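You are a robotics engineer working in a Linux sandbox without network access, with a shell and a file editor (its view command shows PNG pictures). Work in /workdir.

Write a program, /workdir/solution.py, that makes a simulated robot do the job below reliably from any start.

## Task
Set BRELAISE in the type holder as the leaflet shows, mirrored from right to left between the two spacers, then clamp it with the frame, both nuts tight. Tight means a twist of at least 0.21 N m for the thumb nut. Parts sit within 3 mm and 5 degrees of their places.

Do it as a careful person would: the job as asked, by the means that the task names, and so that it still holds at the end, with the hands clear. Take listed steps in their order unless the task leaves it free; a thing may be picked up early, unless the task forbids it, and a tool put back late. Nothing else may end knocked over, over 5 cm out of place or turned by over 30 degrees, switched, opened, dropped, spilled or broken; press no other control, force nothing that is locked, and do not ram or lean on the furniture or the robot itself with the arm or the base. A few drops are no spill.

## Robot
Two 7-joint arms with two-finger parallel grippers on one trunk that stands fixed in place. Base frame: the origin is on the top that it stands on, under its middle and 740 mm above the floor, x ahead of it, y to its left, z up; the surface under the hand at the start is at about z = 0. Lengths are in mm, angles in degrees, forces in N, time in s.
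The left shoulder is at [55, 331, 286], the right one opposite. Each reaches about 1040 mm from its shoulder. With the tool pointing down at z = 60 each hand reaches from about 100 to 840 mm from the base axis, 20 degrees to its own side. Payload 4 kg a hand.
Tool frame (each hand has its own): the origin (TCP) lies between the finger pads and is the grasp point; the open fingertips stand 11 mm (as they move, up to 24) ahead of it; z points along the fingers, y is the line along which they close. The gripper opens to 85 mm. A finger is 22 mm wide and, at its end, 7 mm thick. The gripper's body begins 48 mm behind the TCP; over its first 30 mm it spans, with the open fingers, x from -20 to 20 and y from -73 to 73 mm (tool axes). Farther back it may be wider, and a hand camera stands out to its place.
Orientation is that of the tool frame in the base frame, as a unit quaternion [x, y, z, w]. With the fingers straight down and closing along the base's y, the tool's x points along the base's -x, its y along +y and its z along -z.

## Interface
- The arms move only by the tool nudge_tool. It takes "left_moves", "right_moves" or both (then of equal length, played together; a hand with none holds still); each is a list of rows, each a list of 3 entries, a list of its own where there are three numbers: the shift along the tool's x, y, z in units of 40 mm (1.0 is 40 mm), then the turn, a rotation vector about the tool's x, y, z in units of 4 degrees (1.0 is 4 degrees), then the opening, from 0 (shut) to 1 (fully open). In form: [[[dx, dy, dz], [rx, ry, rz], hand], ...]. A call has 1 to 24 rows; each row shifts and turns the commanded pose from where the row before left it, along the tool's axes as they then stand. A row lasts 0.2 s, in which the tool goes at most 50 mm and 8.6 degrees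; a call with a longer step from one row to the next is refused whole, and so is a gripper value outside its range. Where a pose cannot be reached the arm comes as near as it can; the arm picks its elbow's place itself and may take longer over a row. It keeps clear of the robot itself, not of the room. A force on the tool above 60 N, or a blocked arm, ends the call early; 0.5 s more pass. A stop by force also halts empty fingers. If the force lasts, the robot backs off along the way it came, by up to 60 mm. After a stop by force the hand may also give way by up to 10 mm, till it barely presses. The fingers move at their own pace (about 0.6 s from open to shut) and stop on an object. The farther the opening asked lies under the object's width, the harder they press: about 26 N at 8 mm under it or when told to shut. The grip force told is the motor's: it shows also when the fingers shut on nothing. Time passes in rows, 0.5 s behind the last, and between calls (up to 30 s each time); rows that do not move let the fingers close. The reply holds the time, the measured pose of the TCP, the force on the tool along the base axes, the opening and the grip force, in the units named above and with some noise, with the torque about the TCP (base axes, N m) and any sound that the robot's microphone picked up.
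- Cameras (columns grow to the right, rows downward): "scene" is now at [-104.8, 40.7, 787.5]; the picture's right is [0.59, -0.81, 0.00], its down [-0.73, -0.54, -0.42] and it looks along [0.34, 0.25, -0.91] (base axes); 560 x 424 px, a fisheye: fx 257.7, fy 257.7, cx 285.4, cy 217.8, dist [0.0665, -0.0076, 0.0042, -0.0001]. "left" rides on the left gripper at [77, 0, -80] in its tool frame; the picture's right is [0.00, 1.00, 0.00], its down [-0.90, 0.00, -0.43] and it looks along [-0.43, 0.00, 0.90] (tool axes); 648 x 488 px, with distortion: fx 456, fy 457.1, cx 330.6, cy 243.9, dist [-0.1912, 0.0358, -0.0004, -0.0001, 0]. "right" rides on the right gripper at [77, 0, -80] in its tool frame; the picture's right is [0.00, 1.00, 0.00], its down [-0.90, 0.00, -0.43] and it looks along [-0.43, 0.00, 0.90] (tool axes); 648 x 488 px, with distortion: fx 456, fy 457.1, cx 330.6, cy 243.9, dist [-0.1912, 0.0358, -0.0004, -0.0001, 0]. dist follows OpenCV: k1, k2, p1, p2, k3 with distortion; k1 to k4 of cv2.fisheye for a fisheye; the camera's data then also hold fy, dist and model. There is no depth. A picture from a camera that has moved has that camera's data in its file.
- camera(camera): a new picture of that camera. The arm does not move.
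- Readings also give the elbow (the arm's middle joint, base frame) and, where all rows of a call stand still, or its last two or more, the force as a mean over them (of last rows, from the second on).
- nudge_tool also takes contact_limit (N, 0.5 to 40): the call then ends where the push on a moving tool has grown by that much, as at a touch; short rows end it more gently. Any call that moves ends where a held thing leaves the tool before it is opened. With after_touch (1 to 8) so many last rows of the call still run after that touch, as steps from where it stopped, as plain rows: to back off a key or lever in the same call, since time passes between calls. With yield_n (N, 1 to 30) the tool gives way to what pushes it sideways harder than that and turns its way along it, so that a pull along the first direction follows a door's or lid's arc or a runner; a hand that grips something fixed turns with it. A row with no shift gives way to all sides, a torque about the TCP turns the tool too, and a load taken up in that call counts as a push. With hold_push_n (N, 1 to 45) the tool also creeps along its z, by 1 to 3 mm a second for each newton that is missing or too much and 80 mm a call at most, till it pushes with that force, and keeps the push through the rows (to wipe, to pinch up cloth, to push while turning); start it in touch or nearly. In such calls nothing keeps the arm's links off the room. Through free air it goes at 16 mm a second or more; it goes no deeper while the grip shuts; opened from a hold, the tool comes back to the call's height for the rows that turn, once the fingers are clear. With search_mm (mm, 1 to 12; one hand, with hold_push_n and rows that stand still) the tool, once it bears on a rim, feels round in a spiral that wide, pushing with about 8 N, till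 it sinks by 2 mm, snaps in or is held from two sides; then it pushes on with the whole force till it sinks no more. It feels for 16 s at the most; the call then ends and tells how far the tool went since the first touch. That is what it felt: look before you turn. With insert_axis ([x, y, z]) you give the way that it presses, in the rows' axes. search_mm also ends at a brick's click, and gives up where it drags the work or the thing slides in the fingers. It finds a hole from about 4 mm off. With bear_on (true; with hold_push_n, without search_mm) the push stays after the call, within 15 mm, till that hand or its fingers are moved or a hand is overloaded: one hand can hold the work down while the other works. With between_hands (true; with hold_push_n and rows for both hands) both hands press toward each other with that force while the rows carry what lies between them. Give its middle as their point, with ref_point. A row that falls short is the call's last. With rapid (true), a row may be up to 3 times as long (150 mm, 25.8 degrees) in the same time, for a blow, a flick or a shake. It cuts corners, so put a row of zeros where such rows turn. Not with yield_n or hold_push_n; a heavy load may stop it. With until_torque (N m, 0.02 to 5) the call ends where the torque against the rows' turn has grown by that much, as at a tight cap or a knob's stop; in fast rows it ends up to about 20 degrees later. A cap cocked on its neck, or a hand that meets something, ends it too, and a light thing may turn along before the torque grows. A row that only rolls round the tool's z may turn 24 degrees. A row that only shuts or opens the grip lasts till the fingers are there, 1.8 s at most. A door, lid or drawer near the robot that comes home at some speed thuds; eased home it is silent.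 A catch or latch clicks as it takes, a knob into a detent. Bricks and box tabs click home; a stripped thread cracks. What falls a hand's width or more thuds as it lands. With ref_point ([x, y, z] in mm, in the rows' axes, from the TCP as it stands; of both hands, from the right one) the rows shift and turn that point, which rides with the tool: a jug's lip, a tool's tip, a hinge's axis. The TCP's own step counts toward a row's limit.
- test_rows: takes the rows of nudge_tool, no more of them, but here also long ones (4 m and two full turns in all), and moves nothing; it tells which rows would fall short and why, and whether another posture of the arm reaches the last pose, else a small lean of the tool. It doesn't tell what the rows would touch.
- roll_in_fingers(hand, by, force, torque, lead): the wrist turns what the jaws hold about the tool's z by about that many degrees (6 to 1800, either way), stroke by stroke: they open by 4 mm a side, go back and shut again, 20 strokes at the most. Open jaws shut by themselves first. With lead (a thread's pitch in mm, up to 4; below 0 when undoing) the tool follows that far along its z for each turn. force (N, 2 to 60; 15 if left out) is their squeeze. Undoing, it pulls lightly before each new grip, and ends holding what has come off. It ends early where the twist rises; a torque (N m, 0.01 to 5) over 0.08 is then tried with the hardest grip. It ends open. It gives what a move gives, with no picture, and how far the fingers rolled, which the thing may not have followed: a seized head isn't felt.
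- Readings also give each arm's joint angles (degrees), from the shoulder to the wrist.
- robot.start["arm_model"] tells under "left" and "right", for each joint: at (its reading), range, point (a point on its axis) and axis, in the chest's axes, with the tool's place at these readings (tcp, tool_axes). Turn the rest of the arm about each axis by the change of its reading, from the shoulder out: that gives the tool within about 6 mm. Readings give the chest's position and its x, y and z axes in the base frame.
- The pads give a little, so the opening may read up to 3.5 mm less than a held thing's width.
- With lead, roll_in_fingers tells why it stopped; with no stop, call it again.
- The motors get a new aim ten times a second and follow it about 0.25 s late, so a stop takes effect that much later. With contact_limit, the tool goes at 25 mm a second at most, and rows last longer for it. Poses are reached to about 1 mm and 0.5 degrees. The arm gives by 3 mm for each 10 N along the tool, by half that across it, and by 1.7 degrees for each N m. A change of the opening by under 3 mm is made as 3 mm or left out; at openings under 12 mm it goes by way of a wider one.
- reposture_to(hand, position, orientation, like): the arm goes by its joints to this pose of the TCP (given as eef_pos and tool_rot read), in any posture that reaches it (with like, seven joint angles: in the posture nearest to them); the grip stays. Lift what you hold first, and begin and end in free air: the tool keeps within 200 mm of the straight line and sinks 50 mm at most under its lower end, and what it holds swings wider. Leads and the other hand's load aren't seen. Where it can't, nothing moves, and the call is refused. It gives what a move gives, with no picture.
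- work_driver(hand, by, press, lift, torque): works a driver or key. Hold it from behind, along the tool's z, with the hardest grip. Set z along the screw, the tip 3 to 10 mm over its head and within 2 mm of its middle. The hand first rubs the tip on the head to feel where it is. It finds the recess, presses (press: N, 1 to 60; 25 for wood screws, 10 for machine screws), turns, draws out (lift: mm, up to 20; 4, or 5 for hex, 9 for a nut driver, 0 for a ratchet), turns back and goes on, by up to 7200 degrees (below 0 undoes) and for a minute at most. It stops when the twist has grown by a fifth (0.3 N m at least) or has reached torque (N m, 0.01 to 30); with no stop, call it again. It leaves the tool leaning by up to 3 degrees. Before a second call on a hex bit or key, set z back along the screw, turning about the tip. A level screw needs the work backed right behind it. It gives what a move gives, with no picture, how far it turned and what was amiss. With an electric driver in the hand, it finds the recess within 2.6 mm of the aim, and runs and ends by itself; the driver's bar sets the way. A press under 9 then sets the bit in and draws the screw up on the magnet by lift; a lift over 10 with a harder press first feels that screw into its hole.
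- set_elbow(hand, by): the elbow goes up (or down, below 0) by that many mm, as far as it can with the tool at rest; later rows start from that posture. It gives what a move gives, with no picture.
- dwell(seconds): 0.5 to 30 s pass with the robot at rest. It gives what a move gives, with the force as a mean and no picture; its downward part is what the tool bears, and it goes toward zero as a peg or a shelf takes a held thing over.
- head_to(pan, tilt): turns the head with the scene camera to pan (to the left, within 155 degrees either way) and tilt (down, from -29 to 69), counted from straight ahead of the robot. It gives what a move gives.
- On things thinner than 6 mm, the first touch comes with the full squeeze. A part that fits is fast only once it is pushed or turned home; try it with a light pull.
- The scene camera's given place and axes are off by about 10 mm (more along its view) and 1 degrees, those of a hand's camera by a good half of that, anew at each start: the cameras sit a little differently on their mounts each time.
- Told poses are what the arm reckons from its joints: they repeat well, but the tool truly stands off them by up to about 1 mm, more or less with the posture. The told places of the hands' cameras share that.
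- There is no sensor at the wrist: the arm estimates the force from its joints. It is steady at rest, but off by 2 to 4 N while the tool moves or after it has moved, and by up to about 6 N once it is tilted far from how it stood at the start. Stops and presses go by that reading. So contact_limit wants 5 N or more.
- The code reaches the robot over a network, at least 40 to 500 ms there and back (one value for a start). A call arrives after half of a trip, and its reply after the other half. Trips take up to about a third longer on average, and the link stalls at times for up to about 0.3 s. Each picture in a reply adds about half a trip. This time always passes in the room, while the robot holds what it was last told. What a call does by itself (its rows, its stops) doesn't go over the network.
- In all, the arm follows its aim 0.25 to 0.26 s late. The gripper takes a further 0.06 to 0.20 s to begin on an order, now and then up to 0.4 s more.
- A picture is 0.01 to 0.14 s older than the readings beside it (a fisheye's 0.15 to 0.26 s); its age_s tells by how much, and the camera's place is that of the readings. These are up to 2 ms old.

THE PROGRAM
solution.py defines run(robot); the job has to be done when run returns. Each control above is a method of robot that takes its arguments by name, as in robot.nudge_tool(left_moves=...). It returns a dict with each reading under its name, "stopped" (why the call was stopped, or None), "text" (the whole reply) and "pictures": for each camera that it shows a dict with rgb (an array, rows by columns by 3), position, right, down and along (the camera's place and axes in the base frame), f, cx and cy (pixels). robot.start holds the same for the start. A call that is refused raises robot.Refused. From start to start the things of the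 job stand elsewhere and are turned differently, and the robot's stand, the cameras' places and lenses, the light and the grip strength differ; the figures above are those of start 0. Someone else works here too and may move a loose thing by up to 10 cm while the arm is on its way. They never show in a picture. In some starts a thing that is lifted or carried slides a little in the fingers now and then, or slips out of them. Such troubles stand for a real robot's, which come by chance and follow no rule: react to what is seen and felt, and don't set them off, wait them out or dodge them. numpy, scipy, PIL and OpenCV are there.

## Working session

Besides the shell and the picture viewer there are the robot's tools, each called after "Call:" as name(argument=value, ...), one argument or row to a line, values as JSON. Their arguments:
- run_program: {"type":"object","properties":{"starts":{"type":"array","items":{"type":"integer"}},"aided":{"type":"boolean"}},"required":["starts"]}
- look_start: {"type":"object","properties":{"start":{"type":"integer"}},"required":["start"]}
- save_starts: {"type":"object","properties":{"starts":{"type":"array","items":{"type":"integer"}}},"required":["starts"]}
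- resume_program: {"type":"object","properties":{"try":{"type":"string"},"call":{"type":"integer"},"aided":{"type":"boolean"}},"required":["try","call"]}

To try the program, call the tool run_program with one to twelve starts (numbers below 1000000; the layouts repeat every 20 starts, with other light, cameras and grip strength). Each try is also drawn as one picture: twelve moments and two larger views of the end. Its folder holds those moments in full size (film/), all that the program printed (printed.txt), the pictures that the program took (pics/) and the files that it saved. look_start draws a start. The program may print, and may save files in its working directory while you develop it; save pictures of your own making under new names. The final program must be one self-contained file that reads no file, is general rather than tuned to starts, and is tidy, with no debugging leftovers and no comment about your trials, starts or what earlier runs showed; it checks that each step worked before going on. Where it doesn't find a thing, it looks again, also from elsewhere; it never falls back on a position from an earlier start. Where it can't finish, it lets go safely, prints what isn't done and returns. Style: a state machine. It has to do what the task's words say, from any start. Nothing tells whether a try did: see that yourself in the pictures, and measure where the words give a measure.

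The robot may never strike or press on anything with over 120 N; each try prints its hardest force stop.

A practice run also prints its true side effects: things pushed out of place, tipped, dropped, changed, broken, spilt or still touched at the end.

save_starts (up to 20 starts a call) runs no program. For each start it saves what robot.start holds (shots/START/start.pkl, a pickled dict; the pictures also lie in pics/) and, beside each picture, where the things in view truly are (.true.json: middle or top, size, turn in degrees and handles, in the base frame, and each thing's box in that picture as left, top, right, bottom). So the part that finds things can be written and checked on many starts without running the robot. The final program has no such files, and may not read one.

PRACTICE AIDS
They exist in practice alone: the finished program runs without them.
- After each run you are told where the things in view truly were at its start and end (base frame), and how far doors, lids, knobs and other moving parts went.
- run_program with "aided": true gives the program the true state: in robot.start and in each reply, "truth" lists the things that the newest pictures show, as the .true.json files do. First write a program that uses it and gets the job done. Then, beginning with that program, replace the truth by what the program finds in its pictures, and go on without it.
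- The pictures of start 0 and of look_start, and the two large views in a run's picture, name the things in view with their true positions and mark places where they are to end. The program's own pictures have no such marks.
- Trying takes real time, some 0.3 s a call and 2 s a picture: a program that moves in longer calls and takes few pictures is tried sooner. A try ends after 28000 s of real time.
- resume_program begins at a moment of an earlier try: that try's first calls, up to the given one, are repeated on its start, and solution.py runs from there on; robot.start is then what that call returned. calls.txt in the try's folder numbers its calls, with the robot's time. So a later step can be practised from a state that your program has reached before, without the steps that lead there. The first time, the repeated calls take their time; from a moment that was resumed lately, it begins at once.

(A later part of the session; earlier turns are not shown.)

```bash
cd /workdir; cat dev/p5_see.py dev/p6_bench.py
```

```text
# ---------------------------------------------------------------------------------------------
# Finding things in pictures
# ---------------------------------------------------------------------------------------------

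LEVEL = np.eye(3)[:2]
FAR_SIGHT = 450
first_of = itemgetter(0)


def seen_edges(view, shape, where, others=None):
    """Those of a shape's edge points that neither it nor other things hide from the camera."""
    edges = shape.edges[~shape.solid.hides(shape.edges[:, :3], apply(inv(where), [view.eye])[0])]
    if others is not None:
        edges = edges[~others.hides(apply(where, edges[:, :3]), view.eye)]
    return edges


def search(view, shape, poses, radius, step, axes=LEVEL, others=None):
    """Score and pose of the best match with the picture's edges, of poses shifted along two axes."""
    ticks = np.arange(-(radius // step), radius // step + 1) * step
    offsets = np.array([offset for offset in product(ticks, ticks) if norm(offset) <= radius])
    blur = 0.6 * step * view.scale(apply(poses[0], [shape.middle])[0])
    steps = view.steps
    if blur > 0.7:
        spot = np.ones((2 * round(blur) + 1,) * 2, np.uint8)
        steps = np.array([(cv2.dilate(image, spot) + cv2.GaussianBlur(image, (0, 0), blur)) / 2 for image in steps])
    worth = ((steps - 0.5 * steps.mean(0) - 0.12) * (view.hidden == 0)).reshape(8, -1)
    rows, columns = view.hidden.shape
    best = (-np.inf, poses[0])
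    for where in poses:
        edges = placed(where, seen_edges(view, shape, where, others))
        if len(edges) < 10:
            continue
        pixels, ahead, *moved = view.project(edges[:, :3] + np.stack(np.broadcast_arrays(0, edges[:, 3:], *axes)))
        side = np.rint(np.arctan2(*(ahead - pixels).T * [[1], [-1]]) * 8 / np.pi).astype(int) % 8
        column, row = np.rint(pixels + np.tensordot(offsets, moved - pixels, 1)).astype(int).transpose(2, 0, 1)
        score = worth[side, np.clip(row, 0, rows - 1) * columns + np.clip(column, 0, columns - 1)].mean(1)
        if score.max() > best[0]:
            best = (score.max(), shift(*offsets[score.argmax()] @ axes) @ where)
    return best


def turned(thing, angles, axis=Z, axes=np.eye(4)):
    """The poses of a thing turned about its middle."""
    pivot = pose(axes[:3, :3], thing.middle())
    return pivot @ turn(axis, angles) @ inv(pivot) @ thing.pose


def refine(view, thing, reach, prior, others=None, axes=np.eye(4)):
    """The thing with its edges fitted to the picture, and the fit. `reach` is in millimetres."""
    pivot = pose(axes[:3, :3], thing.middle())
    start = inv(pivot) @ thing.pose
    edges = seen_edges(view, thing.shape, thing.pose, others)
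    if len(edges) < 10:
        return thing, Fit(np.zeros(6), 0.0, 0, np.array(prior))
    first = max(2.0, reach * view.scale(thing.middle()))
    fit = fit_edges(lambda values: [(view, placed(pivot @ twist(values) @ start, edges))], prior,
                    np.geomspace(first, 1.5, 3 + (first > 5)).tolist() + [1.5])
    return Thing(thing.shape, pivot @ twist(fit.values) @ start), fit


def silhouette(view, thing):
    """The thing with only those of its edges that bound it in the picture."""
    points = apply(thing.pose, thing.shape.edges[:, :3])
    outer = view.at(cv2.erode(view.cover(points), np.ones((5, 5), np.uint8)), view.project(points)) == 0
    return Thing(replace(thing.shape, edges=thing.shape.edges[outer]), thing.pose)


def on_level(shift_by, turn_by, rise=0.4, tilt=0.15):
    """Prior for a thing that stands level."""
    return [shift_by, shift_by, rise, tilt, tilt, turn_by]


def blobs(mask, least):
    """The pixels (column, row) of each patch of a mask, the largest first."""
    count, labels, stats, _ = cv2.connectedComponentsWithStats(mask.astype(np.uint8))
    order = 1 + np.argsort(-stats[1:, cv2.CC_STAT_AREA])
    return [np.argwhere(labels == k)[:, ::-1] for k in order if stats[k, cv2.CC_STAT_AREA] >= least]


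def morph(mask, kind, size):
    spot = cv2.getStructuringElement(cv2.MORPH_ELLIPSE, (int(size) | 1,) * 2)
    return cv2.morphologyEx(mask.astype(np.uint8), kind, spot) > 0


def rectangle(points):
    """Level pose (x along the longer side), length and width of the least rectangle round points."""
    (x, y), (length, width), yaw = cv2.minAreaRect(np.float32(points[:, :2]))
    return flat(x, y, 0, yaw + 90 * (width > length)), max(length, width), min(length, width)


def colour_share(view, thing, colour):
    """The share of a thing's outline in view that has this colour."""
    inside = (view.cover(thing.corners()) > 0) & (view.hidden == 0)
    return view.colours[colour][inside].mean() if inside.any() else 0.0


PATCH = 14
PATCH_CELLS = np.array([cell for cell in product(range(-PATCH, PATCH + 1), repeat=2) if norm(cell) <= PATCH])


def glyph_template(letter, points, blur):
    """Weights that correlate a picture's values at points of the letter's plane, and their mask."""
    width = GLYPHS[letter][0]
    mask = (np.abs(points[..., 0]) < width / 2 - 0.6) & (np.abs(points[..., 1]) < HEAD / 2 - 1.4)
    ink = sample(cv2.GaussianBlur(glyph_image(letter), (0, 0), 10 * blur), 10 * points + 200) * mask
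    weights = (ink - ink.sum(-1, keepdims=True) / mask.sum(-1, keepdims=True)) * mask
    return np.float32(weights / norm(weights, axis=-1, keepdims=True)), np.float32(mask)


def correlate(values, weights, mask):
    spread = (values ** 2) @ mask.T - (values @ mask.T) ** 2 / mask.sum(-1)
    return values @ weights.T / np.sqrt(np.maximum(spread, 0) + 0.06 ** 2 * mask.sum(-1))


@lru_cache(None)
def glyph_bank():
    """Every letter at every turn, as templates on a patch of 1 mm cells."""
    kinds, weights, masks = [], [], []
    for name, shape in LETTERS.items():
        yaws = np.arange(0, shape.period, 10)
        template = glyph_template(name, apply(turn(Z, -yaws), np.c_[PATCH_CELLS, 0 * PATCH_CELLS[:, 0]])[..., :2], 0.7)
        kinds += [(name, yaw) for yaw in yaws]
        weights.append(template[0])
        masks.append(template[1])
    return kinds, np.vstack(weights), np.vstack(masks)


def legibility(view, thing):
    """How well the picture shows this block's letter at this pose, up to 1."""
    points = np.array(list(product(np.arange(-11, 11.1, 0.5), repeat=2)))
    where = apply(thing.pose, np.c_[points, np.full(len(points), RELIEF)])
    pixels = view.project(where)
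    weights, mask = glyph_template(thing.shape.name, points, 0.9 / view.scale(thing.middle()))
    if view.shows(pixels)[mask > 0].mean() < 0.93:
        return 0.0
    return float(correlate(sample(view.balanced[..., 1], pixels)[None], weights[None], mask[None])[0, 0])


def glyph_matches(view, plane, cells):
    """Likely letters centred on cells (mm) of a plane: for each place, the best few with their poses."""
    low, high = cells.min(0) - PATCH, cells.max(0) + PATCH
    x, y = np.meshgrid(np.arange(low[0], high[0] + 1), np.arange(low[1], high[1] + 1), indexing="ij")
    pixels = view.project(apply(plane, np.c_[x.ravel(), y.ravel(), np.zeros(x.size)]))
    smooth = cv2.GaussianBlur(view.balanced[..., 1], (0, 0), 0.3 * view.scale(plane[:3, 3]))
    image = sample(smooth, pixels).reshape(x.shape)
    around = cells[:, None] - low + PATCH_CELLS
    kinds, weights, masks = glyph_bank()
    score = correlate(image[around[..., 0], around[..., 1]], weights, masks)
    places = []
    while score.max() > 0.62:
        away = norm(cells - cells[score.max(1).argmax()], axis=1)
        near, options = np.where((away < 8)[:, None], score, 0), {}
        for kind in np.argsort(-near.max(0))[:30]:
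            name, yaw = kinds[kind]
            if near[:, kind].max() > near.max() - 0.2 and name not in options:
                options[name] = Thing(LETTERS[name], plane @ flat(*cells[near[:, kind].argmax()], -RELIEF, yaw))
        places.append(list(options.values()))
        score[away < 12] = 0
    return places


def read_letters(view, floor_at):
    """The upright letter blocks in view."""
    found, height = [], RELIEF + TRAY_FLOOR / 2
    size = 9 * view.focal[0] / view.eye[2]
    for pixels in blobs(morph(morph(view.colours["brass"], cv2.MORPH_OPEN, 3), cv2.MORPH_DILATE, size), 4 * size ** 2):
        ground = view.ground(pixels, height)
        ground = ground[norm(ground - view.eye, axis=1) < FAR_SIGHT]
        if len(ground) < 100:
            continue
        plane = shift(*ground.mean(0))
        cells = np.unique(np.rint(ground - plane[:3, 3])[:, :2].astype(int), axis=0)
        for options in glyph_matches(view, plane, cells):
            fitted = []
            for thing in options:
                top = apply(thing.pose, [(0, 0, RELIEF)])[0]
                thing.pose = shift(*view.ground(view.project(top), floor_at(top) + RELIEF)[0] - top) @ thing.pose
                fitted.append(refine(view, thing, 1.2, on_level(2, 8))[0])
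            thing = max(fitted, key=lambda option: legibility(view, option))
            around = view.project(apply(thing.pose, ring(0, RELIEF, 15, 24)[:, :3]))
            if legibility(view, thing) > 0.82 and view.shows(around).all():
                found.append(thing)
    return found


def fit_region(view, shape, colour, height, near, radius):
    """Pose of a level rectangular thing that covers most of a colour and least of the bare table."""
    size = np.ptp(shape.corners, axis=0)[:2]
    cell = 2.5
    ticks = np.arange(-1, 1, cell / (radius + norm(size) / 2)) * (radius + norm(size) / 2)
    grid = np.stack([*np.meshgrid(ticks, ticks), np.full((len(ticks),) * 2, height)], -1)
    bare = view.colours["mat"] | view.colours["blue" if colour != "blue" else "table"]
    worth = view.colours[colour] - 1.0 * bare - 0.3 * view.colours["table"] - 0.01 * (view.hidden == 0)
    image = np.float32(view.at(worth, view.project(grid + [*near[:2], 0])))
    beyond = norm(grid[..., :2], axis=-1) > radius
    best = (0.0, None)
    for yaw in range(0, 180, 2):
        spin = cv2.getRotationMatrix2D((len(ticks) / 2,) * 2, yaw, 1)
        score = cv2.blur(cv2.warpAffine(image, spin, image.shape), tuple(np.rint(size / cell).astype(int)))
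        row, column = np.unravel_index(np.where(beyond, -1, score).argmax(), score.shape)
        if score[row, column] > best[0]:
            best = (score[row, column], Thing(shape, flat(*near[:2], 0, yaw) @ shift(ticks[column], ticks[row])))
    return best


def find_holder(view, mask):
    """Score and pose of the holder, found by its orange handle within a mask."""
    best = (0.0, None)
    least = 250 * (view.focal[0] / view.eye[2]) ** 2
    for patch in blobs(morph(view.colours["orange"] & mask, cv2.MORPH_CLOSE, 5), least)[:14]:
        handle, length, _ = rectangle(view.ground(patch, HANDLE_HEIGHT))
        for side in (-90, 90) if abs(length - 67) < 3 + 4 / view.scale(handle[:3, 3]) else ():
            poses = handle @ turn(Z, side + np.arange(-15, 15.1, 0.75)) @ shift(y=-HANDLE_PLACE)
            score, where = search(view, HOLDER, poses, 3.5, 1.1)
            best = max(best, (score, Thing(HOLDER, where)), key=first_of)
    return best


def find_leaflet(view):
    printed = (cv2.blur(np.minimum(view.steps.max(0) * 2, 1), (25, 25)) > 0.5)
    paper = printed & (cv2.blur(view.balanced[..., 0], (25, 25)) > 0.75)
    best = (0.1, None)
    for x, y in product(range(400, 720, 70), range(-700, 701, 70)):
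        if view.at(paper, view.project([x - 25, y, 130])):
            poses = [flat(x, y, 0, yaw) for yaw in range(-126, -53, 6)]
            rough = Thing(LEAFLET, search(view, LEAFLET, poses, 52, 10)[1])
            score, where = search(view, LEAFLET, turned(rough, range(-4, 5, 2)), 12, 4)
            best = max(best, (score, Thing(LEAFLET, where)), key=first_of)
    if best[1]:
        where = refine(view, best[1], 8, on_level(15, 3, 8, 0.7))[0].pose
        return Thing(LEAFLET, flat(*where[:2, 3], 0, yaw_of(where)))
    return None


def read_scene(view):
    """The table's outline and the large things on it, roughly, from the head's picture."""
    near = view.project(list(product(range(-40, 620, 12), range(-420, 421, 12), [0])))
    view.white = np.float32(table_colour(sample(view.rgb, near[view.shows(near)])))
    leaflet = find_leaflet(view)
    if leaflet:
        view.hide(apply(leaflet.pose, LEAFLET.edges[:, :3]), 2)
    bare = [view.ground(patch, 0)[:, :2]
            for patch in blobs(morph(view.colours["table"] | view.colours["mat"], cv2.MORPH_OPEN, 7), 150)]
    bare = np.vstack([patch for patch in bare if (np.abs(patch - [250, 0]) < [300, 520]).all(1).any()])
    table = cv2.convexHull(np.float32(bare[(np.abs(bare - [300, 0]) < [480, 950]).all(1)]))[:, 0]
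    on_table = view.cover(np.c_[table, 0 * table[:, 0]], 4) > 0

    def places(colour, height, least):
        mask = morph(morph(view.colours[colour] & on_table, cv2.MORPH_OPEN, 3), cv2.MORPH_CLOSE, 9)
        return [view.ground(patch, height).mean(0) for patch in blobs(mask, least)]

    found = [leaflet, find_holder(view, on_table)[1]]
    found += [fit_region(view, CLOTH_TRAY, "pink", 30, place, 110)[1] for place in places("pink", 30, 40)[:1]]
    trays, frames = places("blue", 8, 400)[:2], places("red", 22, 50)[:1]
    for place in trays:
        shape = CLAMP_TRAY if any(norm(place - frame) < 130 for frame in frames) else TYPE_TRAY
        found.append(fit_region(view, shape, "blue", 8, place, 70)[1])
    return table, [thing for thing in found if thing]


BLOCK_RESTS = [np.eye(4), turn(Y, 90), turn(X, 98), turn(X, 180)]


def odd_patches(view, known):
    """The pixels of patches, about a block in size, that stand out from what lies round them."""
    scale = view.focal[0] / view.eye[2]
    small = cv2.resize(np.uint8(np.clip(150 * view.balanced ** 0.7, 0, 255)), None, fx=0.25, fy=0.25,
                       interpolation=cv2.INTER_AREA)
    around = cv2.resize(cv2.medianBlur(small, int(19 * scale) | 1), view.hidden.shape[::-1])
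    odd = np.abs(150 * view.balanced ** 0.7 - around).max(2) > 16
    odd &= ~view.colours["blue"] & ~view.colours["mat"] & (view.hidden == 0) & (known == 0)
    odd = morph(morph(odd, cv2.MORPH_CLOSE, 3), cv2.MORPH_OPEN, 6 * scale)
    return blobs(odd, 110 * scale ** 2)


def identify(view, patch, floor_at, others):
    """The nut, spacer or unread block that a patch shows, or None."""
    middle = view.ground(patch, 14).mean(0)
    share = {name: view.at(view.colours[name], patch).mean() for name in ("brass", "black", "pink", "red")}
    if share["brass"] > 0.3:
        options = list(product(UNREAD, BLOCK_RESTS))
    else:
        options = [(SPACER, rest) for rest in BLOCK_RESTS] + [(NUT, np.eye(4))] * int(share["black"] > 0.4)
    if share["pink"] + share["red"] > 0.3:
        return None
    spread = np.clip(np.ptp(view.ground(patch, 14), axis=0).max() / 2 - 6, 9, 24)
    base = shift(*middle[:2], floor_at(middle))
    rough = []
    for shape, rest in options:
        yaws = [0] if shape is NUT else range(0, 360 if abs(rest[2, 2]) < 0.5 else 180, 12)
        rough.append((*search(view, shape, base @ turn(Z, yaws) @ shape.lying(rest), spread, 2, others=others), shape))
    best = (0.24, None)
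    for _, where, shape in sorted(rough, key=first_of)[-5:]:
        thing = Thing(shape, where)
        thing, fit = refine(view, thing, 2, on_level(2, 8, 1, 0.3 if thing.upright() else 3), others)
        cover = view.cover(thing.corners(), 1)
        fills = view.at(cover, patch).sum() / cover.sum()
        if fit.matched > 0.55 and fills > 0.38 and clear_of_borders(view, thing) and enclosed(view, thing, others):
            best = max(best, (plainness(view, thing, others) + 0.04 * thing.upright(), thing), key=first_of)
    return best[1]


def clear_of_borders(view, thing):
    return not (view.cover(thing.corners(), 2) & view.hidden).any()


def enclosed(view, thing, others):
    """Whether the picture shows edges on every side of a thing."""
    edges = placed(thing.pose, seen_edges(view, silhouette(view, thing).shape, thing.pose, others))
    pixels, _, step = find_edges(view, edges, 1.5)
    sector = (np.arctan2(*(pixels - view.project(thing.middle())).T) * 3 / np.pi % 6).astype(int)
    return len(edges) > 10 and all((step[sector == k] > 4).mean() > 0.3 for k in range(6) if (sector == k).sum() > 2)


def plainness(view, thing, others=None):
    return search(view, thing.shape, [thing.pose], 0, 0.1, others=others)[0]


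def in_view(view, thing, others=None):
    """The share of a thing's near side that the picture shows."""
    whole = seen_edges(view, thing.shape, thing.pose)
    points = apply(thing.pose, seen_edges(view, thing.shape, thing.pose, others)[:, :3])
    return view.shows(view.project(points)).sum() / max(len(whole), 1)


# ---------------------------------------------------------------------------------------------
# What is known of the table
# ---------------------------------------------------------------------------------------------

TRAY_COLOURS = {TYPE_TRAY: ("blue", 7), CLAMP_TRAY: ("blue", 10), CLOTH_TRAY: ("pink", 30)}
SCENE_DOUBT = 35.0


class Bench:
    """The large things, the loose parts, and the parts already mounted on the holder."""

    def __init__(self, table, large):
        self.table = table
        self.large = {thing.shape: Thing(thing.shape, thing.pose, SCENE_DOUBT) for thing in large}
        self.rough = {thing.shape: thing.pose for thing in large}
        self.loose = []
        self.mounted = []   # with their poses on the holder

    @property
    def holder(self):
        return self.large[HOLDER]

    def on_holder(self):
        return [Thing(part.shape, self.holder.pose @ part.pose) for part in self.mounted]

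    def things(self, but=()):
        return [thing for thing in [*self.large.values(), *self.loose, *self.on_holder()] if thing not in but]

    def boxes(self, but=(), extra=()):
        """The things as obstacles, each grown by its doubt."""
        return Boxes([box for thing in [*self.things(but), *extra] for box in thing.boxes(thing.doubt)])

    def screens(self, but=(), extra=()):
        """The things as they hide one another."""
        return Boxes([box for thing in [*self.things(but), *extra] for box in thing.boxes()] or [slab(1, 1, -2, -1)])

    def on_table(self, point, margin=0.0):
        return cv2.pointPolygonTest(self.table, (float(point[0]), float(point[1])), True) > margin

    def floor_at(self, point):
        """The height of what a part would stand on at a point."""
        floors = [(HOLDER, CHANNEL_LENGTH, CHANNEL_WIDTH, CHANNEL_FLOOR), (HOLDER, 244, 46, HOLDER_TOP),
                  (HOLDER, 250, 78, 8), (TYPE_TRAY, 200, 190, TRAY_FLOOR), (CLAMP_TRAY, 270, 150, TRAY_FLOOR)]
        for shape, length, width, height in floors:
            if shape in self.large:
                x, y, _ = np.abs(apply(inv(self.large[shape].pose), [point])[0])
                if x < length / 2 and y < width / 2:
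                    return height
        return 0.0

    def update(self, view, held=()):
        """Take in a picture from a hand."""
        if LEAFLET in self.large:
            view.hide(apply(self.large[LEAFLET].pose, LEAFLET.edges[:, :3]), 8)
        self.see_holder(view, held)
        for shape in TRAY_COLOURS:
            if shape in self.large:
                self.see_tray(view, self.large[shape])
        self.adjust_rough()
        self.see_loose(view)

    def see_tray(self, view, tray):
        colour, height = TRAY_COLOURS[tray.shape]
        if in_view(view, tray) < 0.2 or norm(tray.middle() - view.eye) > 550:
            return
        others = self.screens([tray])
        plain = view
        if colour == "blue":
            plain = view.only(colour)
            plain.hide(apply(self.holder.pose, corners_of(HOLDER.boxes[:2])))

        def fitted(thing, reach, prior):
            seen, fit = refine(plain, silhouette(view, thing) if colour == "blue" else thing, reach, prior, others)
            return Thing(tray.shape, level(seen.pose)), fit

        if tray.doubt < 6:
            seen, fit = fitted(tray, 2.5, on_level(0.3, 0.2, 0.1, 0.02))
            if fit.matched > 0.3 or fit.shown < 30:
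                tray.pose = seen.pose if fit.matched > 0.5 else tray.pose
                return
        score, rough = fit_region(view, tray.shape, colour, height, tray.middle(), 70)
        options = []
        for side in (0, 90) if score > 0.3 else ():
            where = search(plain, tray.shape, turned(rough, side + np.arange(-8, 9)), 20, 2, others=others)[1]
            seen, fit = fitted(Thing(tray.shape, where), 5, on_level(4, 2, 0.1, 0.02))
            options.append((fit.matched * (in_view(view, seen) > 0.55), seen))
        matched, seen = max(options, key=first_of, default=(0, None))
        if matched > 0.45:
            tray.pose, tray.doubt = seen.pose, 1.0

    def see_holder(self, view, extra=()):
        """Fit the holder where it was, or else find it anew. Returns it as fitted, or None."""
        holder = self.holder
        others = self.screens([holder], extra)
        if holder.doubt < 6:
            if in_view(view, holder, others) < 0.15 or norm(holder.middle() - view.eye) > FAR_SIGHT:
                return None
            seen, fit = refine(view, holder, 2.0, on_level(0.7, 0.4), others)
            if fit.matched > 0.5:
                if fit.spread[:2].max() < 0.25:
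                    holder.pose = level(seen.pose)
                return seen
        score, seen = find_holder(view, view.hidden == 0)
        if score > 0.15:
            seen, fit = refine(view, seen, 2.0, on_level(2, 1))
            if fit.matched > 0.5 and in_view(view, seen) > 0.6:
                holder.pose, holder.doubt = level(seen.pose), 0.0
                return seen
        return None

    def adjust_rough(self):
        """Shift what only the head has seen by the head's error at the nearest thing a hand has seen."""
        known = [shape for shape in self.rough if self.large[shape].doubt < 6]
        for shape in self.rough.keys() - known if known else ():
            near = min(known, key=lambda other: apart(self.rough[other], self.rough[shape]))
            error = self.large[near].pose[:2, 3] - self.rough[near][:2, 3]
            if norm(error) < 1.5 * SCENE_DOUBT:
                self.large[shape].pose, self.large[shape].doubt = shift(*error) @ self.rough[shape], 12.0

    def see_loose(self, view):
        """Find the loose parts in view, and forget those that are gone."""
        found = [thing for thing in read_letters(view, self.floor_at) if self.free_standing(thing)]
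        found += self.find_frame(view)
        for thing in self.loose:
            if thing.shape is not FRAME and not self.overlaps(thing, found):
                found += self.follow(view, thing)
        unseen = [thing for thing in self.loose
                  if not self.overlaps(thing, found) and not self.plainly_shows(view, thing)]
        solid = found + unseen + self.on_holder() + [self.holder]
        known = np.zeros_like(view.hidden)
        for thing in solid + [self.large[shape] for shape in self.large if shape is CLOTH_TRAY]:
            for box in thing.boxes(1 + thing.doubt / 2):
                view.cover(corners_of([box]), 1, known)
        screens = Boxes([box for thing in solid for box in thing.boxes()])
        for patch in odd_patches(view, known)[:8]:
            middle = view.ground(patch, 14).mean(0)
            if self.on_table(middle) and norm(middle - view.eye) < FAR_SIGHT:
                thing = identify(view, patch, self.floor_at, screens)
                if thing and not self.overlaps(thing, found + unseen) and self.free_standing(thing):
                    found.append(thing)
        for thing in found:
            thing.doubt = norm(thing.middle() - view.eye) / 400
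        self.loose = found + unseen
        for shape in (SPACER, NUT):
            alike = sorted((thing for thing in self.loose if thing.shape is shape), key=lambda thing: not thing.upright())
            for surplus in alike[max(2 - sum(part.shape is shape for part in self.mounted), 0):]:
                if not surplus.upright():
                    self.loose.remove(surplus)

    def plainly_shows(self, view, thing):
        margin = apply(shift(*thing.middle()), ring(0, 8, 24, 16)[:, :3])
        return (norm(thing.middle() - view.eye) < FAR_SIGHT - 50 and view.shows(view.project(margin)).all()
                and in_view(view, thing, self.screens([thing])) > 0.7)

    def free_standing(self, thing):
        return self.on_table(thing.middle()) and not self.overlaps(thing, self.on_holder())

    @staticmethod
    def overlaps(thing, others):
        """The one among others that stands in the same place, or None."""
        return next((other for other in others if (other.shape is FRAME) == (thing.shape is FRAME)
                     and norm(other.middle() - thing.middle()) < 11 + 200 * (thing.shape is FRAME)), None)

    def follow(self, view, thing):
        """A known part, refitted, if it still shows where it was."""
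        others = self.screens([thing])
        if in_view(view, thing, others) < 0.6 or norm(thing.middle() - view.eye) > FAR_SIGHT:
            return []
        where = search(view, thing.shape, turned(thing, (-4, 0, 4)), 3, 1, others=others)[1]
        tilt = 0.3 if thing.upright() else 2
        seen, fit = refine(view, Thing(thing.shape, where), 1.2, on_level(1.5, 4, 0.5, tilt), others)
        if thing.shape.name in LETTERS and thing.upright():
            return [seen] if legibility(view, seen) > 0.8 else []
        return [seen] if fit.matched > 0.55 and enclosed(view, seen, others) else []

    def find_frame(self, view):
        mask = morph(view.colours["red"], cv2.MORPH_OPEN, 3)
        if mask.sum() < 1500 * (view.focal[0] / view.eye[2]) ** 2 or any(part.shape is FRAME for part in self.mounted):
            return []
        middle = np.median(view.ground(np.argwhere(mask)[::7, ::-1], 20), 0)
        options = []
        lies = [(FRAME_REST if self.floor_at(middle) == TRAY_FLOOR else 0, 0.05, 0.03), (12, 8, 4)]
        for bottom, *freedom in lies if self.on_table(middle) else ():
            _, frame = fit_region(view, FRAME, "red", bottom + FRAME_THICKNESS, middle, 110)
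            if frame:
                frame.pose = search(view, FRAME, shift(z=bottom) @ turned(frame, np.arange(-2, 2.1, 0.5)), 8, 1.3)[1]
                frame, fit = refine(view, frame, 2.5, on_level(3, 2, *freedom))
                options.append((fit.matched, frame))
                if fit.matched > 0.7:
                    break
        matched, frame = max(options, key=first_of, default=(0, None))
        return [frame] if matched > 0.6 and in_view(view, frame) > 0.62 else []


def level(where):
    """The same place, standing level on the table."""
    return flat(*where[:2, 3], 0, yaw_of(where))
```

```bash
cd /workdir; cat dev/p7_plan.py; cat dev/exp6.py dev/dbg.py dev/ld.py dev/t4.py dev/t7.py; ls; ls runs
```

```text
# ---------------------------------------------------------------------------------------------
# Planning: how to take a part, and where to put it
# ---------------------------------------------------------------------------------------------

HOVER = 55.0            # the hand looks from this far back before it takes a part
CARRY_HEIGHT = 56.0     # of a carried part's underside
STEEPEST_TILT = 63
PAD_OUTLINE = np.array([(side * (5.95 + 5.05 * np.sin(a)), 0, 5.05 * np.cos(a) - 5.05)
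                        for side in (-1, 1) for a in np.linspace(0, np.pi / 2, 6)]
                       + [(side * 11, 0, -back) for side in (-1, 1) for back in range(7, 37)])


@dataclass(frozen=True, eq=False)
class Grasp:
    tool: np.ndarray    # the tool's pose on the part
    width: float
    cost: float


@dataclass
class Move:
    arm: Arm
    part: Thing
    grasp: Grasp
    opening: float
    mounts: bool        # the part goes straight to its place on the holder

    def tool(self):
        return self.part.pose @ self.grasp.tool


def tip_grasp(tip, width, cost):
    """A grasp from the pose of the point between the fingertips."""
    return Grasp(tip @ shift(z=-fingertip(width)), width, cost)


def tilt_of(tools):
    return np.degrees(np.arccos(np.clip(-tools[..., 2, 2], -1, 1)))


@lru_cache(None)
def mounting_grasps(shape):
    """Grasps with which a part can be put in its place on the holder."""
    if shape is NUT:
        return [tip_grasp(flat(0, 0, 6.5, 0) @ DOWN, 2 * NUT_RADIUS, 0)]
    grasps = []
    for side, tilt in product((0, 180), (0, -8, 8, -16, 16, -24, 24, -32, 32)):
        lean = turn(Z, side) @ turn(Y, tilt) @ DOWN
        pad = apply(lean, PAD_OUTLINE)
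        if shape is FRAME:
            for offset, depth in product((20, 32, 44), (4, 1, -1.3)):
                tip = turn(Z, side) @ shift(-offset, 0, -depth - pad[:, 2].min()) @ turn(Y, tilt) @ DOWN
                grasps.append(tip_grasp(tip, 50, 0.4 * offset + 3 * (4 - depth)))
        elif abs(tilt) < 25:
            rise = SHOULDER + 1.7 - pad[:, 2].min()
            flush = shape.width / 2 - 0.6 - pad[pad[:, 2] + rise < FACE + 2, 0].max()
            grasps.append(tip_grasp(shift(flush, 0, rise) @ lean, HEAD, abs(tilt)))
    return grasps


@lru_cache(None)
def relay_grasps(shape):
    """Grasps with which a part can be lifted, however it lies."""
    if shape is NUT:
        return [tip_grasp(flat(0, 0, 8, spin) @ turn(Y, tilt) @ DOWN @ shift(z=depth), 2 * NUT_RADIUS, 12 - 2 * depth)
                for spin, tilt, depth in product(range(0, 360, 15), range(-50, 51, 10), (5, 2, 0))]
    if shape is FRAME:
        return [tip_grasp(turn(Z, side) @ shift(offset, 0, 3) @ turn(Y, tilt) @ DOWN @ shift(z=depth), 50,
                          0.3 * abs(offset) + 12 - 4 * depth)
                for side, offset, tilt, depth in product((0, 180), range(-45, 46, 15), range(-40, 41, 10), (1.8, 0, -1.5))]
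    grasps = []
    cells = np.array(list(product(np.arange(-15.5, 16), [0], np.arange(-15.5, 16))))
    for across in (np.eye(4), turn(Z, 90), turn(X, 90)):
        axes = shift(*shape.middle) @ across
        low, high = np.full(len(cells), np.inf), np.full(len(cells), -np.inf)
        for box in shape.boxes:
            corners = apply(inv(axes), corners_of([box]))
            inside = ((cells > corners.min(0)) & (cells < corners.max(0)))[:, ::2].all(1)
            low[inside] = np.minimum(low[inside], corners[:, 1].min())
            high[inside] = np.maximum(high[inside], corners[:, 1].max())
        face, low, high = cells[high > low], low[high > low], high[high > low]
        for angle, offset, depth in product(range(0, 360, 9), (0, -3.5, 3.5, -7, 7), np.arange(-5, 10, 2)):
            tip = turn(Y, angle) @ shift(offset, 0, depth)
            x, _, z = apply(inv(tip), face).T
            outside = np.hypot(np.maximum(np.abs(x) - 5.95, 0), np.maximum(z + 5.05, 0)) - 5.05
            if not (outside < 0).any():
                continue
            least, most = low[outside < 1.5].min(), high[outside < 1.5].max()
            area = min(((outside < 0) & (low == least)).sum(), ((outside < 0) & (high == most)).sum())
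            if area >= 45:
                tip = axes @ shift(y=(least + most) / 2) @ tip
                grasps += [tip_grasp(tip @ turn(Z, side), most - least, 2200 / area + abs(offset)) for side in (0, 180)]
    return grasps


def alike_poses(shape):
    """The turns under which a part looks the same, as far as they give different grasps."""
    return turn(Z, np.arange(0, 360, max(shape.period, 15)))


def load_spheres(shape, in_hand, margin=3.0):
    points = np.vstack([shape.corners, shape.edges[::3, :3]])
    return np.c_[apply(in_hand, points), np.tile([0.0, margin], (len(points), 1))]


def raised(tool, part):
    """The tool, lifted so that a part that it holds at this pose is at the height for carrying."""
    return shift(z=max(CARRY_HEIGHT - part.corners()[:, 2].min(), 22)) @ tool


def strain(angles):
    """A cost for postures near the ends of the joints' ranges."""
    near = np.maximum(np.abs(angles) - (JOINT_LIMITS - [20, 15, 20, 8, 30, 12, 25]), 0).sum(-1)
    return near + np.maximum(STRAIGHTEST_ELBOW + 12 - angles[..., 3], 0) + np.maximum(25 - np.abs(angles[..., 5]), 0)


class Planner:
    """Chooses arm, grasp and place from what the bench knows."""

    def __init__(self, bench, arms):
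        self.bench, self.arms = bench, arms
        self.failed = []    # (arm, tool pose) of tries that went wrong

    @staticmethod
    def strokes(tools):
        """At the part, backed off along the fingers, and lifted."""
        return np.stack([tools, tools @ shift(z=-HOVER), shift(z=HOVER) @ tools], -3)

    def effort(self, arm, tools):
        """A cost for working at these poses; infinite where the arm can't."""
        fits, angles = arm.reaches(self.strokes(tools))
        cost = 0.6 * tilt_of(tools) + strain(angles)
        for other, tool in self.failed:
            if other is arm:
                near = norm(tools[..., :3, 3] - tool[:3, 3], axis=-1) < 15
                cost = cost + 40 * (near & (norm(tools[..., :3, :3] - tool[:3, :3], axis=(-1, -2)) < 0.4))
        level = np.abs(tools[..., 2, 1]) < 0.42
        return np.where(fits & level & (tilt_of(tools) <= STEEPEST_TILT), cost, np.inf)

    def clearance(self, arm, tool, width, opening, boxes):
        """The least room of the open hand on its way to a pose, and of the closed hand there."""
        stroke = np.array([tool @ shift(z=-back) for back in (0, 5, 12, 22, 36, HOVER)] + [shift(z=HOVER) @ tool])
        angles = arm.inverse(stroke, arm.inverse(tool)[0])[0]
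        room = arm.room(angles[:1], boxes, width - 2, other=False)
        return min(room, arm.room(angles, boxes, opening, other=False)) if room > 0 else room

    def opening_for(self, arm, tool, width, boxes, narrow):
        for spare in (6, 4) if narrow else (13, 9):
            if self.clearance(arm, tool, width, width + spare, boxes) > (0.05 if narrow else 0.7):
                return width + spare
        return None

    def mounting_effort(self, arm, grasp, place):
        """A cost for mounting a part held like this; infinite if it can't be done."""
        boxes = self.bench.boxes(but=[self.bench.holder], extra=[Thing(HOLDER, self.bench.holder.pose)])
        if place.shape is NUT:
            return self.rolling(arm, place.pose, grasp, boxes)[0]
        tool = place.pose @ grasp.tool
        cost = self.effort(arm, tool)
        if np.isfinite(cost) and self.clearance(arm, shift(-0.5 * place.pose[0, 0], -0.5 * place.pose[1, 0]) @ tool,
                                                grasp.width + 1, grasp.width + 8, boxes) > 0:
            return cost
        return np.inf

    def rolling(self, arm, stud, grasp, boxes):
        """The cost of turning a nut with this arm, and the hand's best pose for it."""
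        spins = np.arange(0, 360, 15)
        tools = stud @ turn(Z, spins) @ grasp.tool
        cost = self.effort(arm, tools)
        angles = arm.inverse(tools)[0]
        free = np.array([np.isfinite(c) and arm.room(a, boxes, grasp.width + 9, other=False) > 0
                         for c, a in zip(cost, angles)])
        steps = np.arange(-ROLL_REACH, ROLL_REACH + 1, 15) // 15
        cost = np.where(np.all([np.roll(free, k) for k in steps], 0), cost + 0.1 * np.abs(angles[:, 6]), np.inf)
        return cost.min(), tools[cost.argmin()]

    def mountings(self, place):
        """(cost, arm, grasp) for each way in which the part can be mounted."""
        ways = [(self.mounting_effort(arm, grasp, place) + grasp.cost, arm, grasp)
                for arm in self.arms for grasp in mounting_grasps(place.shape)]
        return [way for way in ways if np.isfinite(way[0])]

    def direct(self, part, ways, busy):
        """Options (cost, arm, grasp) that take the part straight to its place, the best first."""
        options = []
        for cost, arm, grasp in ways if part.upright() else ():
            tools = alike_poses(part.shape) @ grasp.tool
            efforts = self.effort(arm, part.pose @ tools) + cost + 15 * (arm is not busy)
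            options += [(effort, arm, Grasp(tool, grasp.width, 0)) for effort, tool in zip(efforts, tools)]
        return sorted((option for option in options if np.isfinite(option[0])), key=first_of)

    def move(self, part, place, busy):
        """The next move for a part: to its place if one grasp will do, else to a clear spot."""
        boxes = self.bench.boxes(but=[part])
        ways = self.mountings(place)
        if not ways:
            raise Trouble(f"no hand can bring the {name_of(place.shape)} to its place")
        direct = self.direct(part, ways, busy) if part.shape is place.shape else []
        for narrow in (False, True):
            for _, arm, grasp in direct:
                opening = self.opening_for(arm, part.pose @ grasp.tool, grasp.width, boxes, narrow)
                if opening:
                    return Move(arm, part, grasp, opening, True)
            for rest in self.rests(part):
                for _, arm, grasp in self.relays(part, rest, busy)[:900]:
                    opening = self.opening_for(arm, part.pose @ grasp.tool, grasp.width, boxes, narrow)
                    if opening and self.stage(arm, part, grasp, ways):
                        return Move(arm, part, grasp, opening, False)
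        raise Trouble(f"no hand can take the {name_of(part.shape)} where it lies")

    @staticmethod
    def rests(part):
        """The ways to set a part down, the most useful first."""
        if part.upright():
            return [np.eye(4)]
        sides = [turn(Y, 90), turn(Y, -90)]
        same = min(sides + [turn(X, 98), turn(X, -98), turn(X, 180)], key=lambda rest: norm(rest[2, :3] - part.pose[2, :3]))
        return [np.eye(4)] + sides * int(part.pose[2, 2] < -0.7) + [same]

    @staticmethod
    def lands(shape, rest, tools):
        """Whether a part can be set down like this with the fingertips above the table."""
        tools = shape.lying(rest) @ tools
        return (tilt_of(tools) <= STEEPEST_TILT) & (np.abs(tools[..., 2, 1]) < 0.2)

    def relays(self, part, rest, busy):
        grasps = relay_grasps(part.shape)
        tools, own = np.array([grasp.tool for grasp in grasps]), np.array([grasp.cost for grasp in grasps])
        tips = tools @ np.array([shift(z=fingertip(grasp.width)) for grasp in grasps])
        landed = part.shape.lying(rest) @ tips
        lowest = np.minimum(*(apply(where, PAD_OUTLINE[:12])[..., 2].min(-1) for where in (landed, part.pose @ tips)))
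        usable = np.flatnonzero(self.lands(part.shape, rest, tools) & (lowest > 1.1))
        options = []
        for arm in self.arms if len(usable) else ():
            cost = self.effort(arm, part.pose @ tools[usable]) + own[usable] + 0.3 * tilt_of(landed[usable])
            cost += 15 * (arm is not busy) + 6 * np.maximum(3 - lowest[usable], 0)
            options += [(c, arm, grasps[k]) for c, k in zip(cost, usable) if np.isfinite(c)]
        return sorted(options, key=first_of)

    def spots(self, room, near, but=()):
        """Well spaced points of bare table with this much room, those near the given points first."""
        points = np.array([(x, y, 20.0) for x, y in product(range(220, 600, 20), range(-500, 600, 20))
                           if self.bench.on_table((x, y), 90)])
        points = points[self.bench.boxes(but).distance(points, room + 1) > room]
        chosen = []
        for point in points[np.argsort(cdist(points[:, :2], np.array(near)[:, :2]).sum(1))]:
            if all(norm(point - other) > 55 for other in chosen):
                chosen.append(point)
        return chosen

    def stage(self, arm, part, grasp, ways):
        """Where to set down a part that is held with this grasp, or None."""
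        boxes = self.bench.boxes(but=[part])
        spots = self.spots(75, [part.middle(), self.bench.holder.middle()], [part])[:14]
        here = arm.inverse(part.pose @ grasp.tool)[0]
        for rest in self.rests(part):
            if not (spots and self.lands(part.shape, rest, grasp.tool)):
                continue
            goals = np.array([flat(x, y, 0, yaw) for x, y, _ in spots for yaw in range(0, 360, 15)]) @ part.shape.lying(rest)
            tools = goals @ grasp.tool
            cost = self.effort(arm, tools) + 0.08 * np.abs(arm.inverse(tools)[0] - here).sum(1)
            cost += 1.5 * np.repeat(np.arange(len(spots)), 24)
            if rest[2, 2] > 0.9 and ways:
                onward = [self.effort(other, goals[:, None] @ alike_poses(part.shape) @ way.tool).min(1) + extra
                          for extra, other, way in sorted(ways, key=first_of)[:6]]
                cost += np.minimum(np.min(onward, 0), 150)
            for k in np.argsort(cost)[:12]:
                body = apply(goals[k], load_spheres(part.shape, np.eye(4))[:, :3])
                if (np.isfinite(cost[k]) and boxes.distance(body).min() > 25
                        and self.clearance(arm, tools[k], grasp.width, grasp.width + 12, boxes) > 0):
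                    return Thing(part.shape, goals[k])
        return None


def name_of(shape):
    return f"letter {shape.name}" if shape.name in LETTERS else shape.name


ROLL_REACH = 60


def place_of(step, mounted):
    """The pose on the holder of the part for this step: the row from right to left, the frame, the nuts."""
    if step < len(ROW):
        right = mounted[-1].pose[0, 3] - mounted[-1].shape.width / 2 if mounted else CHANNEL_LENGTH / 2
        return Thing(ROW[step], shift(right - ROW[step].width / 2, 0, CHANNEL_FLOOR))
    if step == len(ROW):
        return Thing(FRAME, shift(z=CHANNEL_FLOOR + SHOULDER))
    side = 1 if step == len(ROW) + 1 else -1
    return Thing(NUT, shift(side * STUD_PLACE, 0, CHANNEL_FLOOR + SHOULDER + FRAME_THICKNESS))


def run(robot):
    link=Link(robot); A={h:Arm(link,h) for h in ('left','right')}; A['left'].other=A['right']; A['right'].other=A['left']
    global _EXTRA
    _EXTRA=lambda:{h:(a.camera.told,a.camera.mount,a.camera.calibrated) for h,a in A.items()}
    boxes=Boxes([(flat(560,0,0,0),(400,1600,560))])
    def park(a,boxes):
        a.travel(shift(*(a.shoulder*[1,1,0]))@turn(Z,a.side*80)@shift(380,0,300)@turn(Z,180)@DOWN,boxes)
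    for a in A.values():
        a.line(shift(z=350-a.aim[2,3])@a.aim); park(a,boxes)
    link.call('head_to',pan=0,tilt=62); link.call('dwell',seconds=0.5)
    r=link.call('camera',camera='scene'); tr={t['name']:t for t in robot.start['truth']+r['truth']}
    P(list(tr))
    hy=tr['type holder']['centre'][1]
    bl=[(flat(250,0,0,0),(400,1600,100))]
    if 'foil type leaflet' in tr:
        t=tr['foil type leaflet']; bl.append((flat(*t['centre'][:2],0,t['yaw'])@shift(0,-96,0)@turn(X,-35)@shift(0,100,160),(460,240,360)))
    else: bl.append((flat(520,hy-330,0,0),(260,520,560)))
    boxes=Boxes(bl)
    def look(a,pt,dist,yaws=range(0,360,20),tilts=(0,)):
        C=[]
        for yaw,tl,az in product(yaws,tilts,range(0,360,45)):
            if tl==0 and az: continue
            R=turn(Z,az)@turn(Y,tl)@turn(Z,yaw-az)@DOWN; cam=R@a.camera.mount
            d=cam[:3,:3]@[0,-0.12,1]; T=shift(*(np.array(pt)-d*dist-cam[:3,3]))@R
            q,ok=a.inverse(T)
            if ok: C.append((abs(q-a.angles()).max()+3*tl-200*(-d[2]),len(C),T,q))
        for _,_,T,q in sorted(C):
            c=(T@a.camera.mount)[:3,3]; ray=np.linspace(c,pt,30)
            if min((to_segment(ray,p,q_)-r).min() for p,q_,r in a.body())<15: continue
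            if a.room(q,boxes,a.opening)>0:
                a.travel(T,boxes); link.picture(a.name); return True
        P('no view',pt)
    ty=np.median([t['centre'][1] for t in r['truth']+robot.start['truth'] if 'letter' in t['name']])
    for h in ('left','right'):
        a=A[h]
        T=flat(430 if hy<200 else 330,max(hy+100,-20) if h=="right" else max(hy+100,50),110,90)@DOWN
        if not a.inverse(T)[1]: T=T@turn(Z,180)
        T=flat(*T[:3,3],-90)@DOWN
        if not a.inverse(T)[1]: T=flat(*T[:3,3],-150)@DOWN
        a.travel(T,boxes); shots=[]
        for w in (85,38):
            a.grip(w,4); shots.append((link.picture(h),a.width()))
        P('calib',h,a.camera.calibrate(shots),untwist(inv(a.camera.told)@a.camera.mount))
        a.grip(85)
        if h=='left':
            for pt,d in [((260,ty,15),330),((120,ty+60,15),300),((140,ty-100,15),300)]: look(a,pt,d,tilts=(0,20,35))
            if ty>300: look(a,(10,420,15),280,tilts=(0,20,35))
            look(a,(240,hy,20),330,tilts=(0,20,35))
        else:
            look(a,(220,hy,20),300,tilts=(0,20,35))
            look(a,(240,hy-290,20),330,tilts=(0,20,35))
        park(a,boxes)
import pickle as _pk, time as _tm
_LOG=open('log.txt','w'); _T0=_tm.time()
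np.set_printoptions(suppress=True,linewidth=200,precision=2)
def P(*a): print('%4d'%(_tm.time()-_T0),*a,file=_LOG,flush=True)
_call=Link.call
_N=[0]
def _dcall(self,control,**k):
    _N[0]+=1
    try: r=_call(self,control,**k)
    except Exception as e:
        P('#%d'%_N[0],control,'REFUSED',e); raise
    if control=='camera':
        p=dict(r['pictures'][k['camera']]); p['truth']=r.get('truth'); p['reading']={a:b for a,b in self.reading.items() if a not in ('pictures','text','truth','arm_model')}
        p['rgb']=cv2.imencode('.png',np.ascontiguousarray(p['rgb']))[1]
        p['extra']=_EXTRA()
        _pk.dump(p,open('p%04d_%s.pkl'%(_N[0],k['camera']),'wb')); P('#%d'%_N[0],'camera',k['camera'])
    elif 'clock' in r:
        h=k.get('hand') or ('left' if 'left_moves' in k else 'right')
        ex=[l for l in r['text'].split('\n') if not l.startswith(('left_','right_','chest','head','clock','right joints','left joints'))]
        P('#%d'%_N[0],'t%.0f'%r['clock'],control.split('_')[0],h[0],len(k.get(h+'_moves',[])),{a:b for a,b in k.items() if a not in ('hand','position','orientation','like',h+'_moves')} or '',r[h+'_eef_pos'],'F',r[h+'_ft_force'],'w',r[h+'_gripper_width'],'J',[int(v) for v in r[h+'_joint angles']],('STOP '+str(r['stopped'])) if r['stopped'] else '',ex or '')
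    return r
Link.call=_dcall
def _EXTRA(): return None
"""offline loader for dbg pickles"""
import sys, glob, pickle, os
import numpy as np, cv2
_src=''.join(open('/workdir/dev/'+f).read()+'\n' for f in os.environ.get('PARTS','p0_head.py p1_geom.py p2_arm.py p3_cam.py p4_things.py p5_see.py p6_bench.py p7_plan.py').split())
exec(compile(_src,'parts','exec'))
np.set_printoptions(suppress=True,linewidth=200,precision=2)
def rundir(s):
    for pre in ('008','009','010'):
        d='/workdir/runs/%s_start%d'%(pre,s)
        if os.path.isdir(d): return d
def loadp(f):
    p=pickle.load(open(f,'rb')); p['rgb']=cv2.imdecode(p['rgb'],1); p['file']=f; p['cam']=f[:-4].split('_')[-1]; return p
def pics(d):
    if isinstance(d,int): d=rundir(d)
    return [loadp(f) for f in sorted(glob.glob(d+'/p[0-9]*.pkl'))]
def truth(ps,s=None):
    out=[]
    L=[t for p in ps for t in (p.get('truth') or [])]
    if s is not None: L+=[t for f in glob.glob('/workdir/shots/%d/pics/*.true.json'%s) for t in _tj(f)]
    for t in L:
        if not any(o['name']==t['name'] and norm(np.array(o['centre'])-t['centre'])<6 for o in out): out.append(t)
    return out
def _tj(f):
    import json
    j=json.load(open(f)); return j if isinstance(j,list) else j.get('things',[])
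def mkview(p,ps=None):
    if p['cam']=='scene': return View(p,told_pose(p))
    h=p['cam']; told,mount,cal=(ps[-1] if ps else p)['extra'][h]
    c=HandCamera.__new__(HandCamera); c.told,c.mount,c.calibrated=told,mount,cal
    first=[q for q in (ps or [p]) if q['cam']==h][:2]; c.white=table_colour(first[0]['rgb'][60:300,160:480].reshape(-1,3))
    if not cal and ps:
        c.calibrate([(q,q['reading'][h+'_gripper_width']) for q in first]); ps[-1]['extra'][h]=(told,c.mount,c.calibrated)
    r=p['reading']; T=pose(Rotation.from_quat(r[h+'_tool_rot']).as_matrix(),r[h+'_eef_pos'])
    return c.view(p,T,r[h+'_gripper_width'])
def save(f,im): cv2.imwrite(f,np.ascontiguousarray(im[...,::-1]) if im.ndim==3 else im)
def tile(ims,cols):
    h=max(i.shape[0] for i in ims); w=max(i.shape[1] for i in ims); rows=-(-len(ims)//cols)
    o=np.zeros((rows*h,cols*w,3),np.uint8)
    for k,i in enumerate(ims):
        if i.ndim==2: i=np.dstack([i]*3)
        o[k//cols*h:k//cols*h+i.shape[0],k%cols*w:k%cols*w+i.shape[1]]=i
    return o

def draw(v,things,im=None,col=(0,255,0),k=1):
    im=cv2.resize(v.rgb,None,fx=k,fy=k,interpolation=cv2.INTER_CUBIC) if im is None else im
    for t in things:
        for x,y in (v.project(apply(t.pose,seen_edges(v,t.shape,t.pose)[:,:3]))+.5)*k-.5: cv2.circle(im,(int(round(x)),int(round(y))),0 if k<2 else 1,col,-1)
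    return im

class FakeLink:
    def __init__(s,reading): s.reading=reading
_ST={}
def arms_at(p,s):
    if s not in _ST: _ST[s]=pickle.load(open('/workdir/shots/%d/start.pkl'%(s%20),'rb'))
    link=FakeLink(_ST[s]); A={h:Arm(link,h) for h in ('left','right')}; A['left'].other=A['right']; A['right'].other=A['left']; link.reading=p['reading']
    for a in A.values(): a.aim=a.pose()
    return A
from ld import *
import time,ld
R=[]
NM={'leaflet':'foil type leaflet','holder':'type holder','cloth tray':'face cloth tray','type tray':'brass type tray','clamp tray':'type clamp tray','frame':'clamp frame','nut':'thumb nut','spacer':'blank spacer'}
for s in eval(os.environ.get('S','range(20)')):
    ps=pics(s); T=truth(ps,s); v=mkview(ps[0]); A=arms_at(ps[0],s); t0=time.time()
    v.hide_capsules(A['left'].body()+A['left'].capsules()+A['right'].capsules())
    b=Bench(*read_scene(v)); out=[]
    for p in ps[1:]:
        v=mkview(p,ps); A=arms_at(p,s); a=A[p['cam']]; v.hide_capsules(a.body()+a.other.capsules()); b.update(v)
        im=draw(v,b.large.values(),col=(255,0,255)); out.append(draw(v,b.loose,im))
    save('/tmp/s%d.png'%s,tile(out,3))
    line='%d %.1fs'%(s,(time.time()-t0)/len(ps)); used=[]; ok=''
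    for f in b.things():
        c=apply(f.pose@shift(y=40),[(0,0,22)])[0] if f.shape is HOLDER else f.middle(); n=f.shape.name
        C=[t for t in T if t['name']==NM.get(n,'letter %s block'%n.lower()) or (n=='block' and 'letter' in t['name'])]
        if not C: line+=' %s?'%n; continue
        t=min(C,key=lambda t:norm(c-t['centre'])); used.append(t); d=c-t['centre']; a=wrap(yaw_of(f.pose)-t['yaw'],f.shape.period)
        if f.shape in b.large: d[2]=0
        if (norm(d)>2.5 or abs(a)>3 or n=='block') and n!='leaflet' : line+=' %s%s%d/%d'%(n[:5],d.round().astype(int),a,f.doubt)+('' if f.upright() else 'TIP%s'%f.shape.width)
    print(line,'MISSING',[t['name'] for t in T if t not in used and 'cloth' not in t['name']],flush=True)
from ld import *
import time
NM={'foil type leaflet':LEAFLET,'type holder':HOLDER,'face cloth tray':CLOTH_TRAY,'brass type tray':TYPE_TRAY,'type clamp tray':CLAMP_TRAY,'clamp frame':FRAME,'thumb nut':NUT,'blank spacer':SPACER}
def world(s):
    ps=pics(s); T=truth(ps,s); v=mkview(ps[0]); A=arms_at(ps[0],s)
    v.hide_capsules(A['left'].body()+A['left'].capsules()+A['right'].capsules()); b=Bench(*read_scene(v))
    for t in T:
        sh=NM.get(t['name']) or (LETTERS[t['name'][7].upper()] if 'letter' in t['name'] else None)
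        if not sh: continue
        M=flat(*t['centre'][:2],t['foot_top_z'][0],t['yaw'])
        if sh is HOLDER: M=M@shift(y=-40)
        if sh in b.large: b.large[sh]=Thing(sh,M,0 if sh is HOLDER else 12 if sh is LEAFLET else 1); continue
        if t['tilt']>45:
            bb=Bench(b.table,b.large.values()); bb.large=dict(b.large)
            for p in ps[3:]:
                if p['cam']=='left': w=mkview(p,ps); a=arms_at(p,s)['left']; w.hide_capsules(a.body()); bb.see_loose(w)
            M=min(bb.loose,key=lambda q:norm(q.middle()-t['centre'])).pose; M=shift(*t['centre'][:2],0)@sh.lying(pose(M[:3,:3],(0,0,0)))
        b.loose.append(Thing(sh,M,0.4))
    return b,A
if __name__=='__main__':
  for s in eval(os.environ.get('S','range(20)')):
    b,A=world(s); pl=Planner(b,list(A.values())); busy=A['left']; line='%2d '%s; t0=time.time()
    for step in range(13):
        pc=place_of(step,b.mounted); place=Thing(pc.shape,b.holder.pose@pc.pose)
        part=[t for t in b.loose if t.shape is pc.shape][0]; line+=' '+pc.shape.name[:2]+':'
        try:
            for k in range(5):
                m=pl.move(part,place,busy); busy=m.arm
                line+=m.arm.name[0].upper() if m.mounts else m.arm.name[0]
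                tl=tilt_of(m.tool())
                if tl>1: line+='%d'%round(tl)
                if m.opening-m.grasp.width<8: line+='!'
                if m.mounts: break
                part.pose=pl.stage(m.arm,part,m.grasp,pl.mountings(place)).pose
        except Trouble as e: line+='FAIL(%s)'%str(e)[12:17]
        b.loose.remove(part); b.mounted.append(pc)
    print(line,'%.0fs'%(time.time()-t0),flush=True)
dev
pics
runs
shots
solution.py
start0
002_start1
003_start0
004_start0
005_start3
006_start3
007_start3
008_start0
008_start4
009_start1
009_start10
009_start2
009_start3
009_start5
009_start6
009_start7
009_start8
009_start9
010_start11
010_start12
010_start13
010_start14
010_start15
010_start16
010_start17
010_start18
010_start19
```

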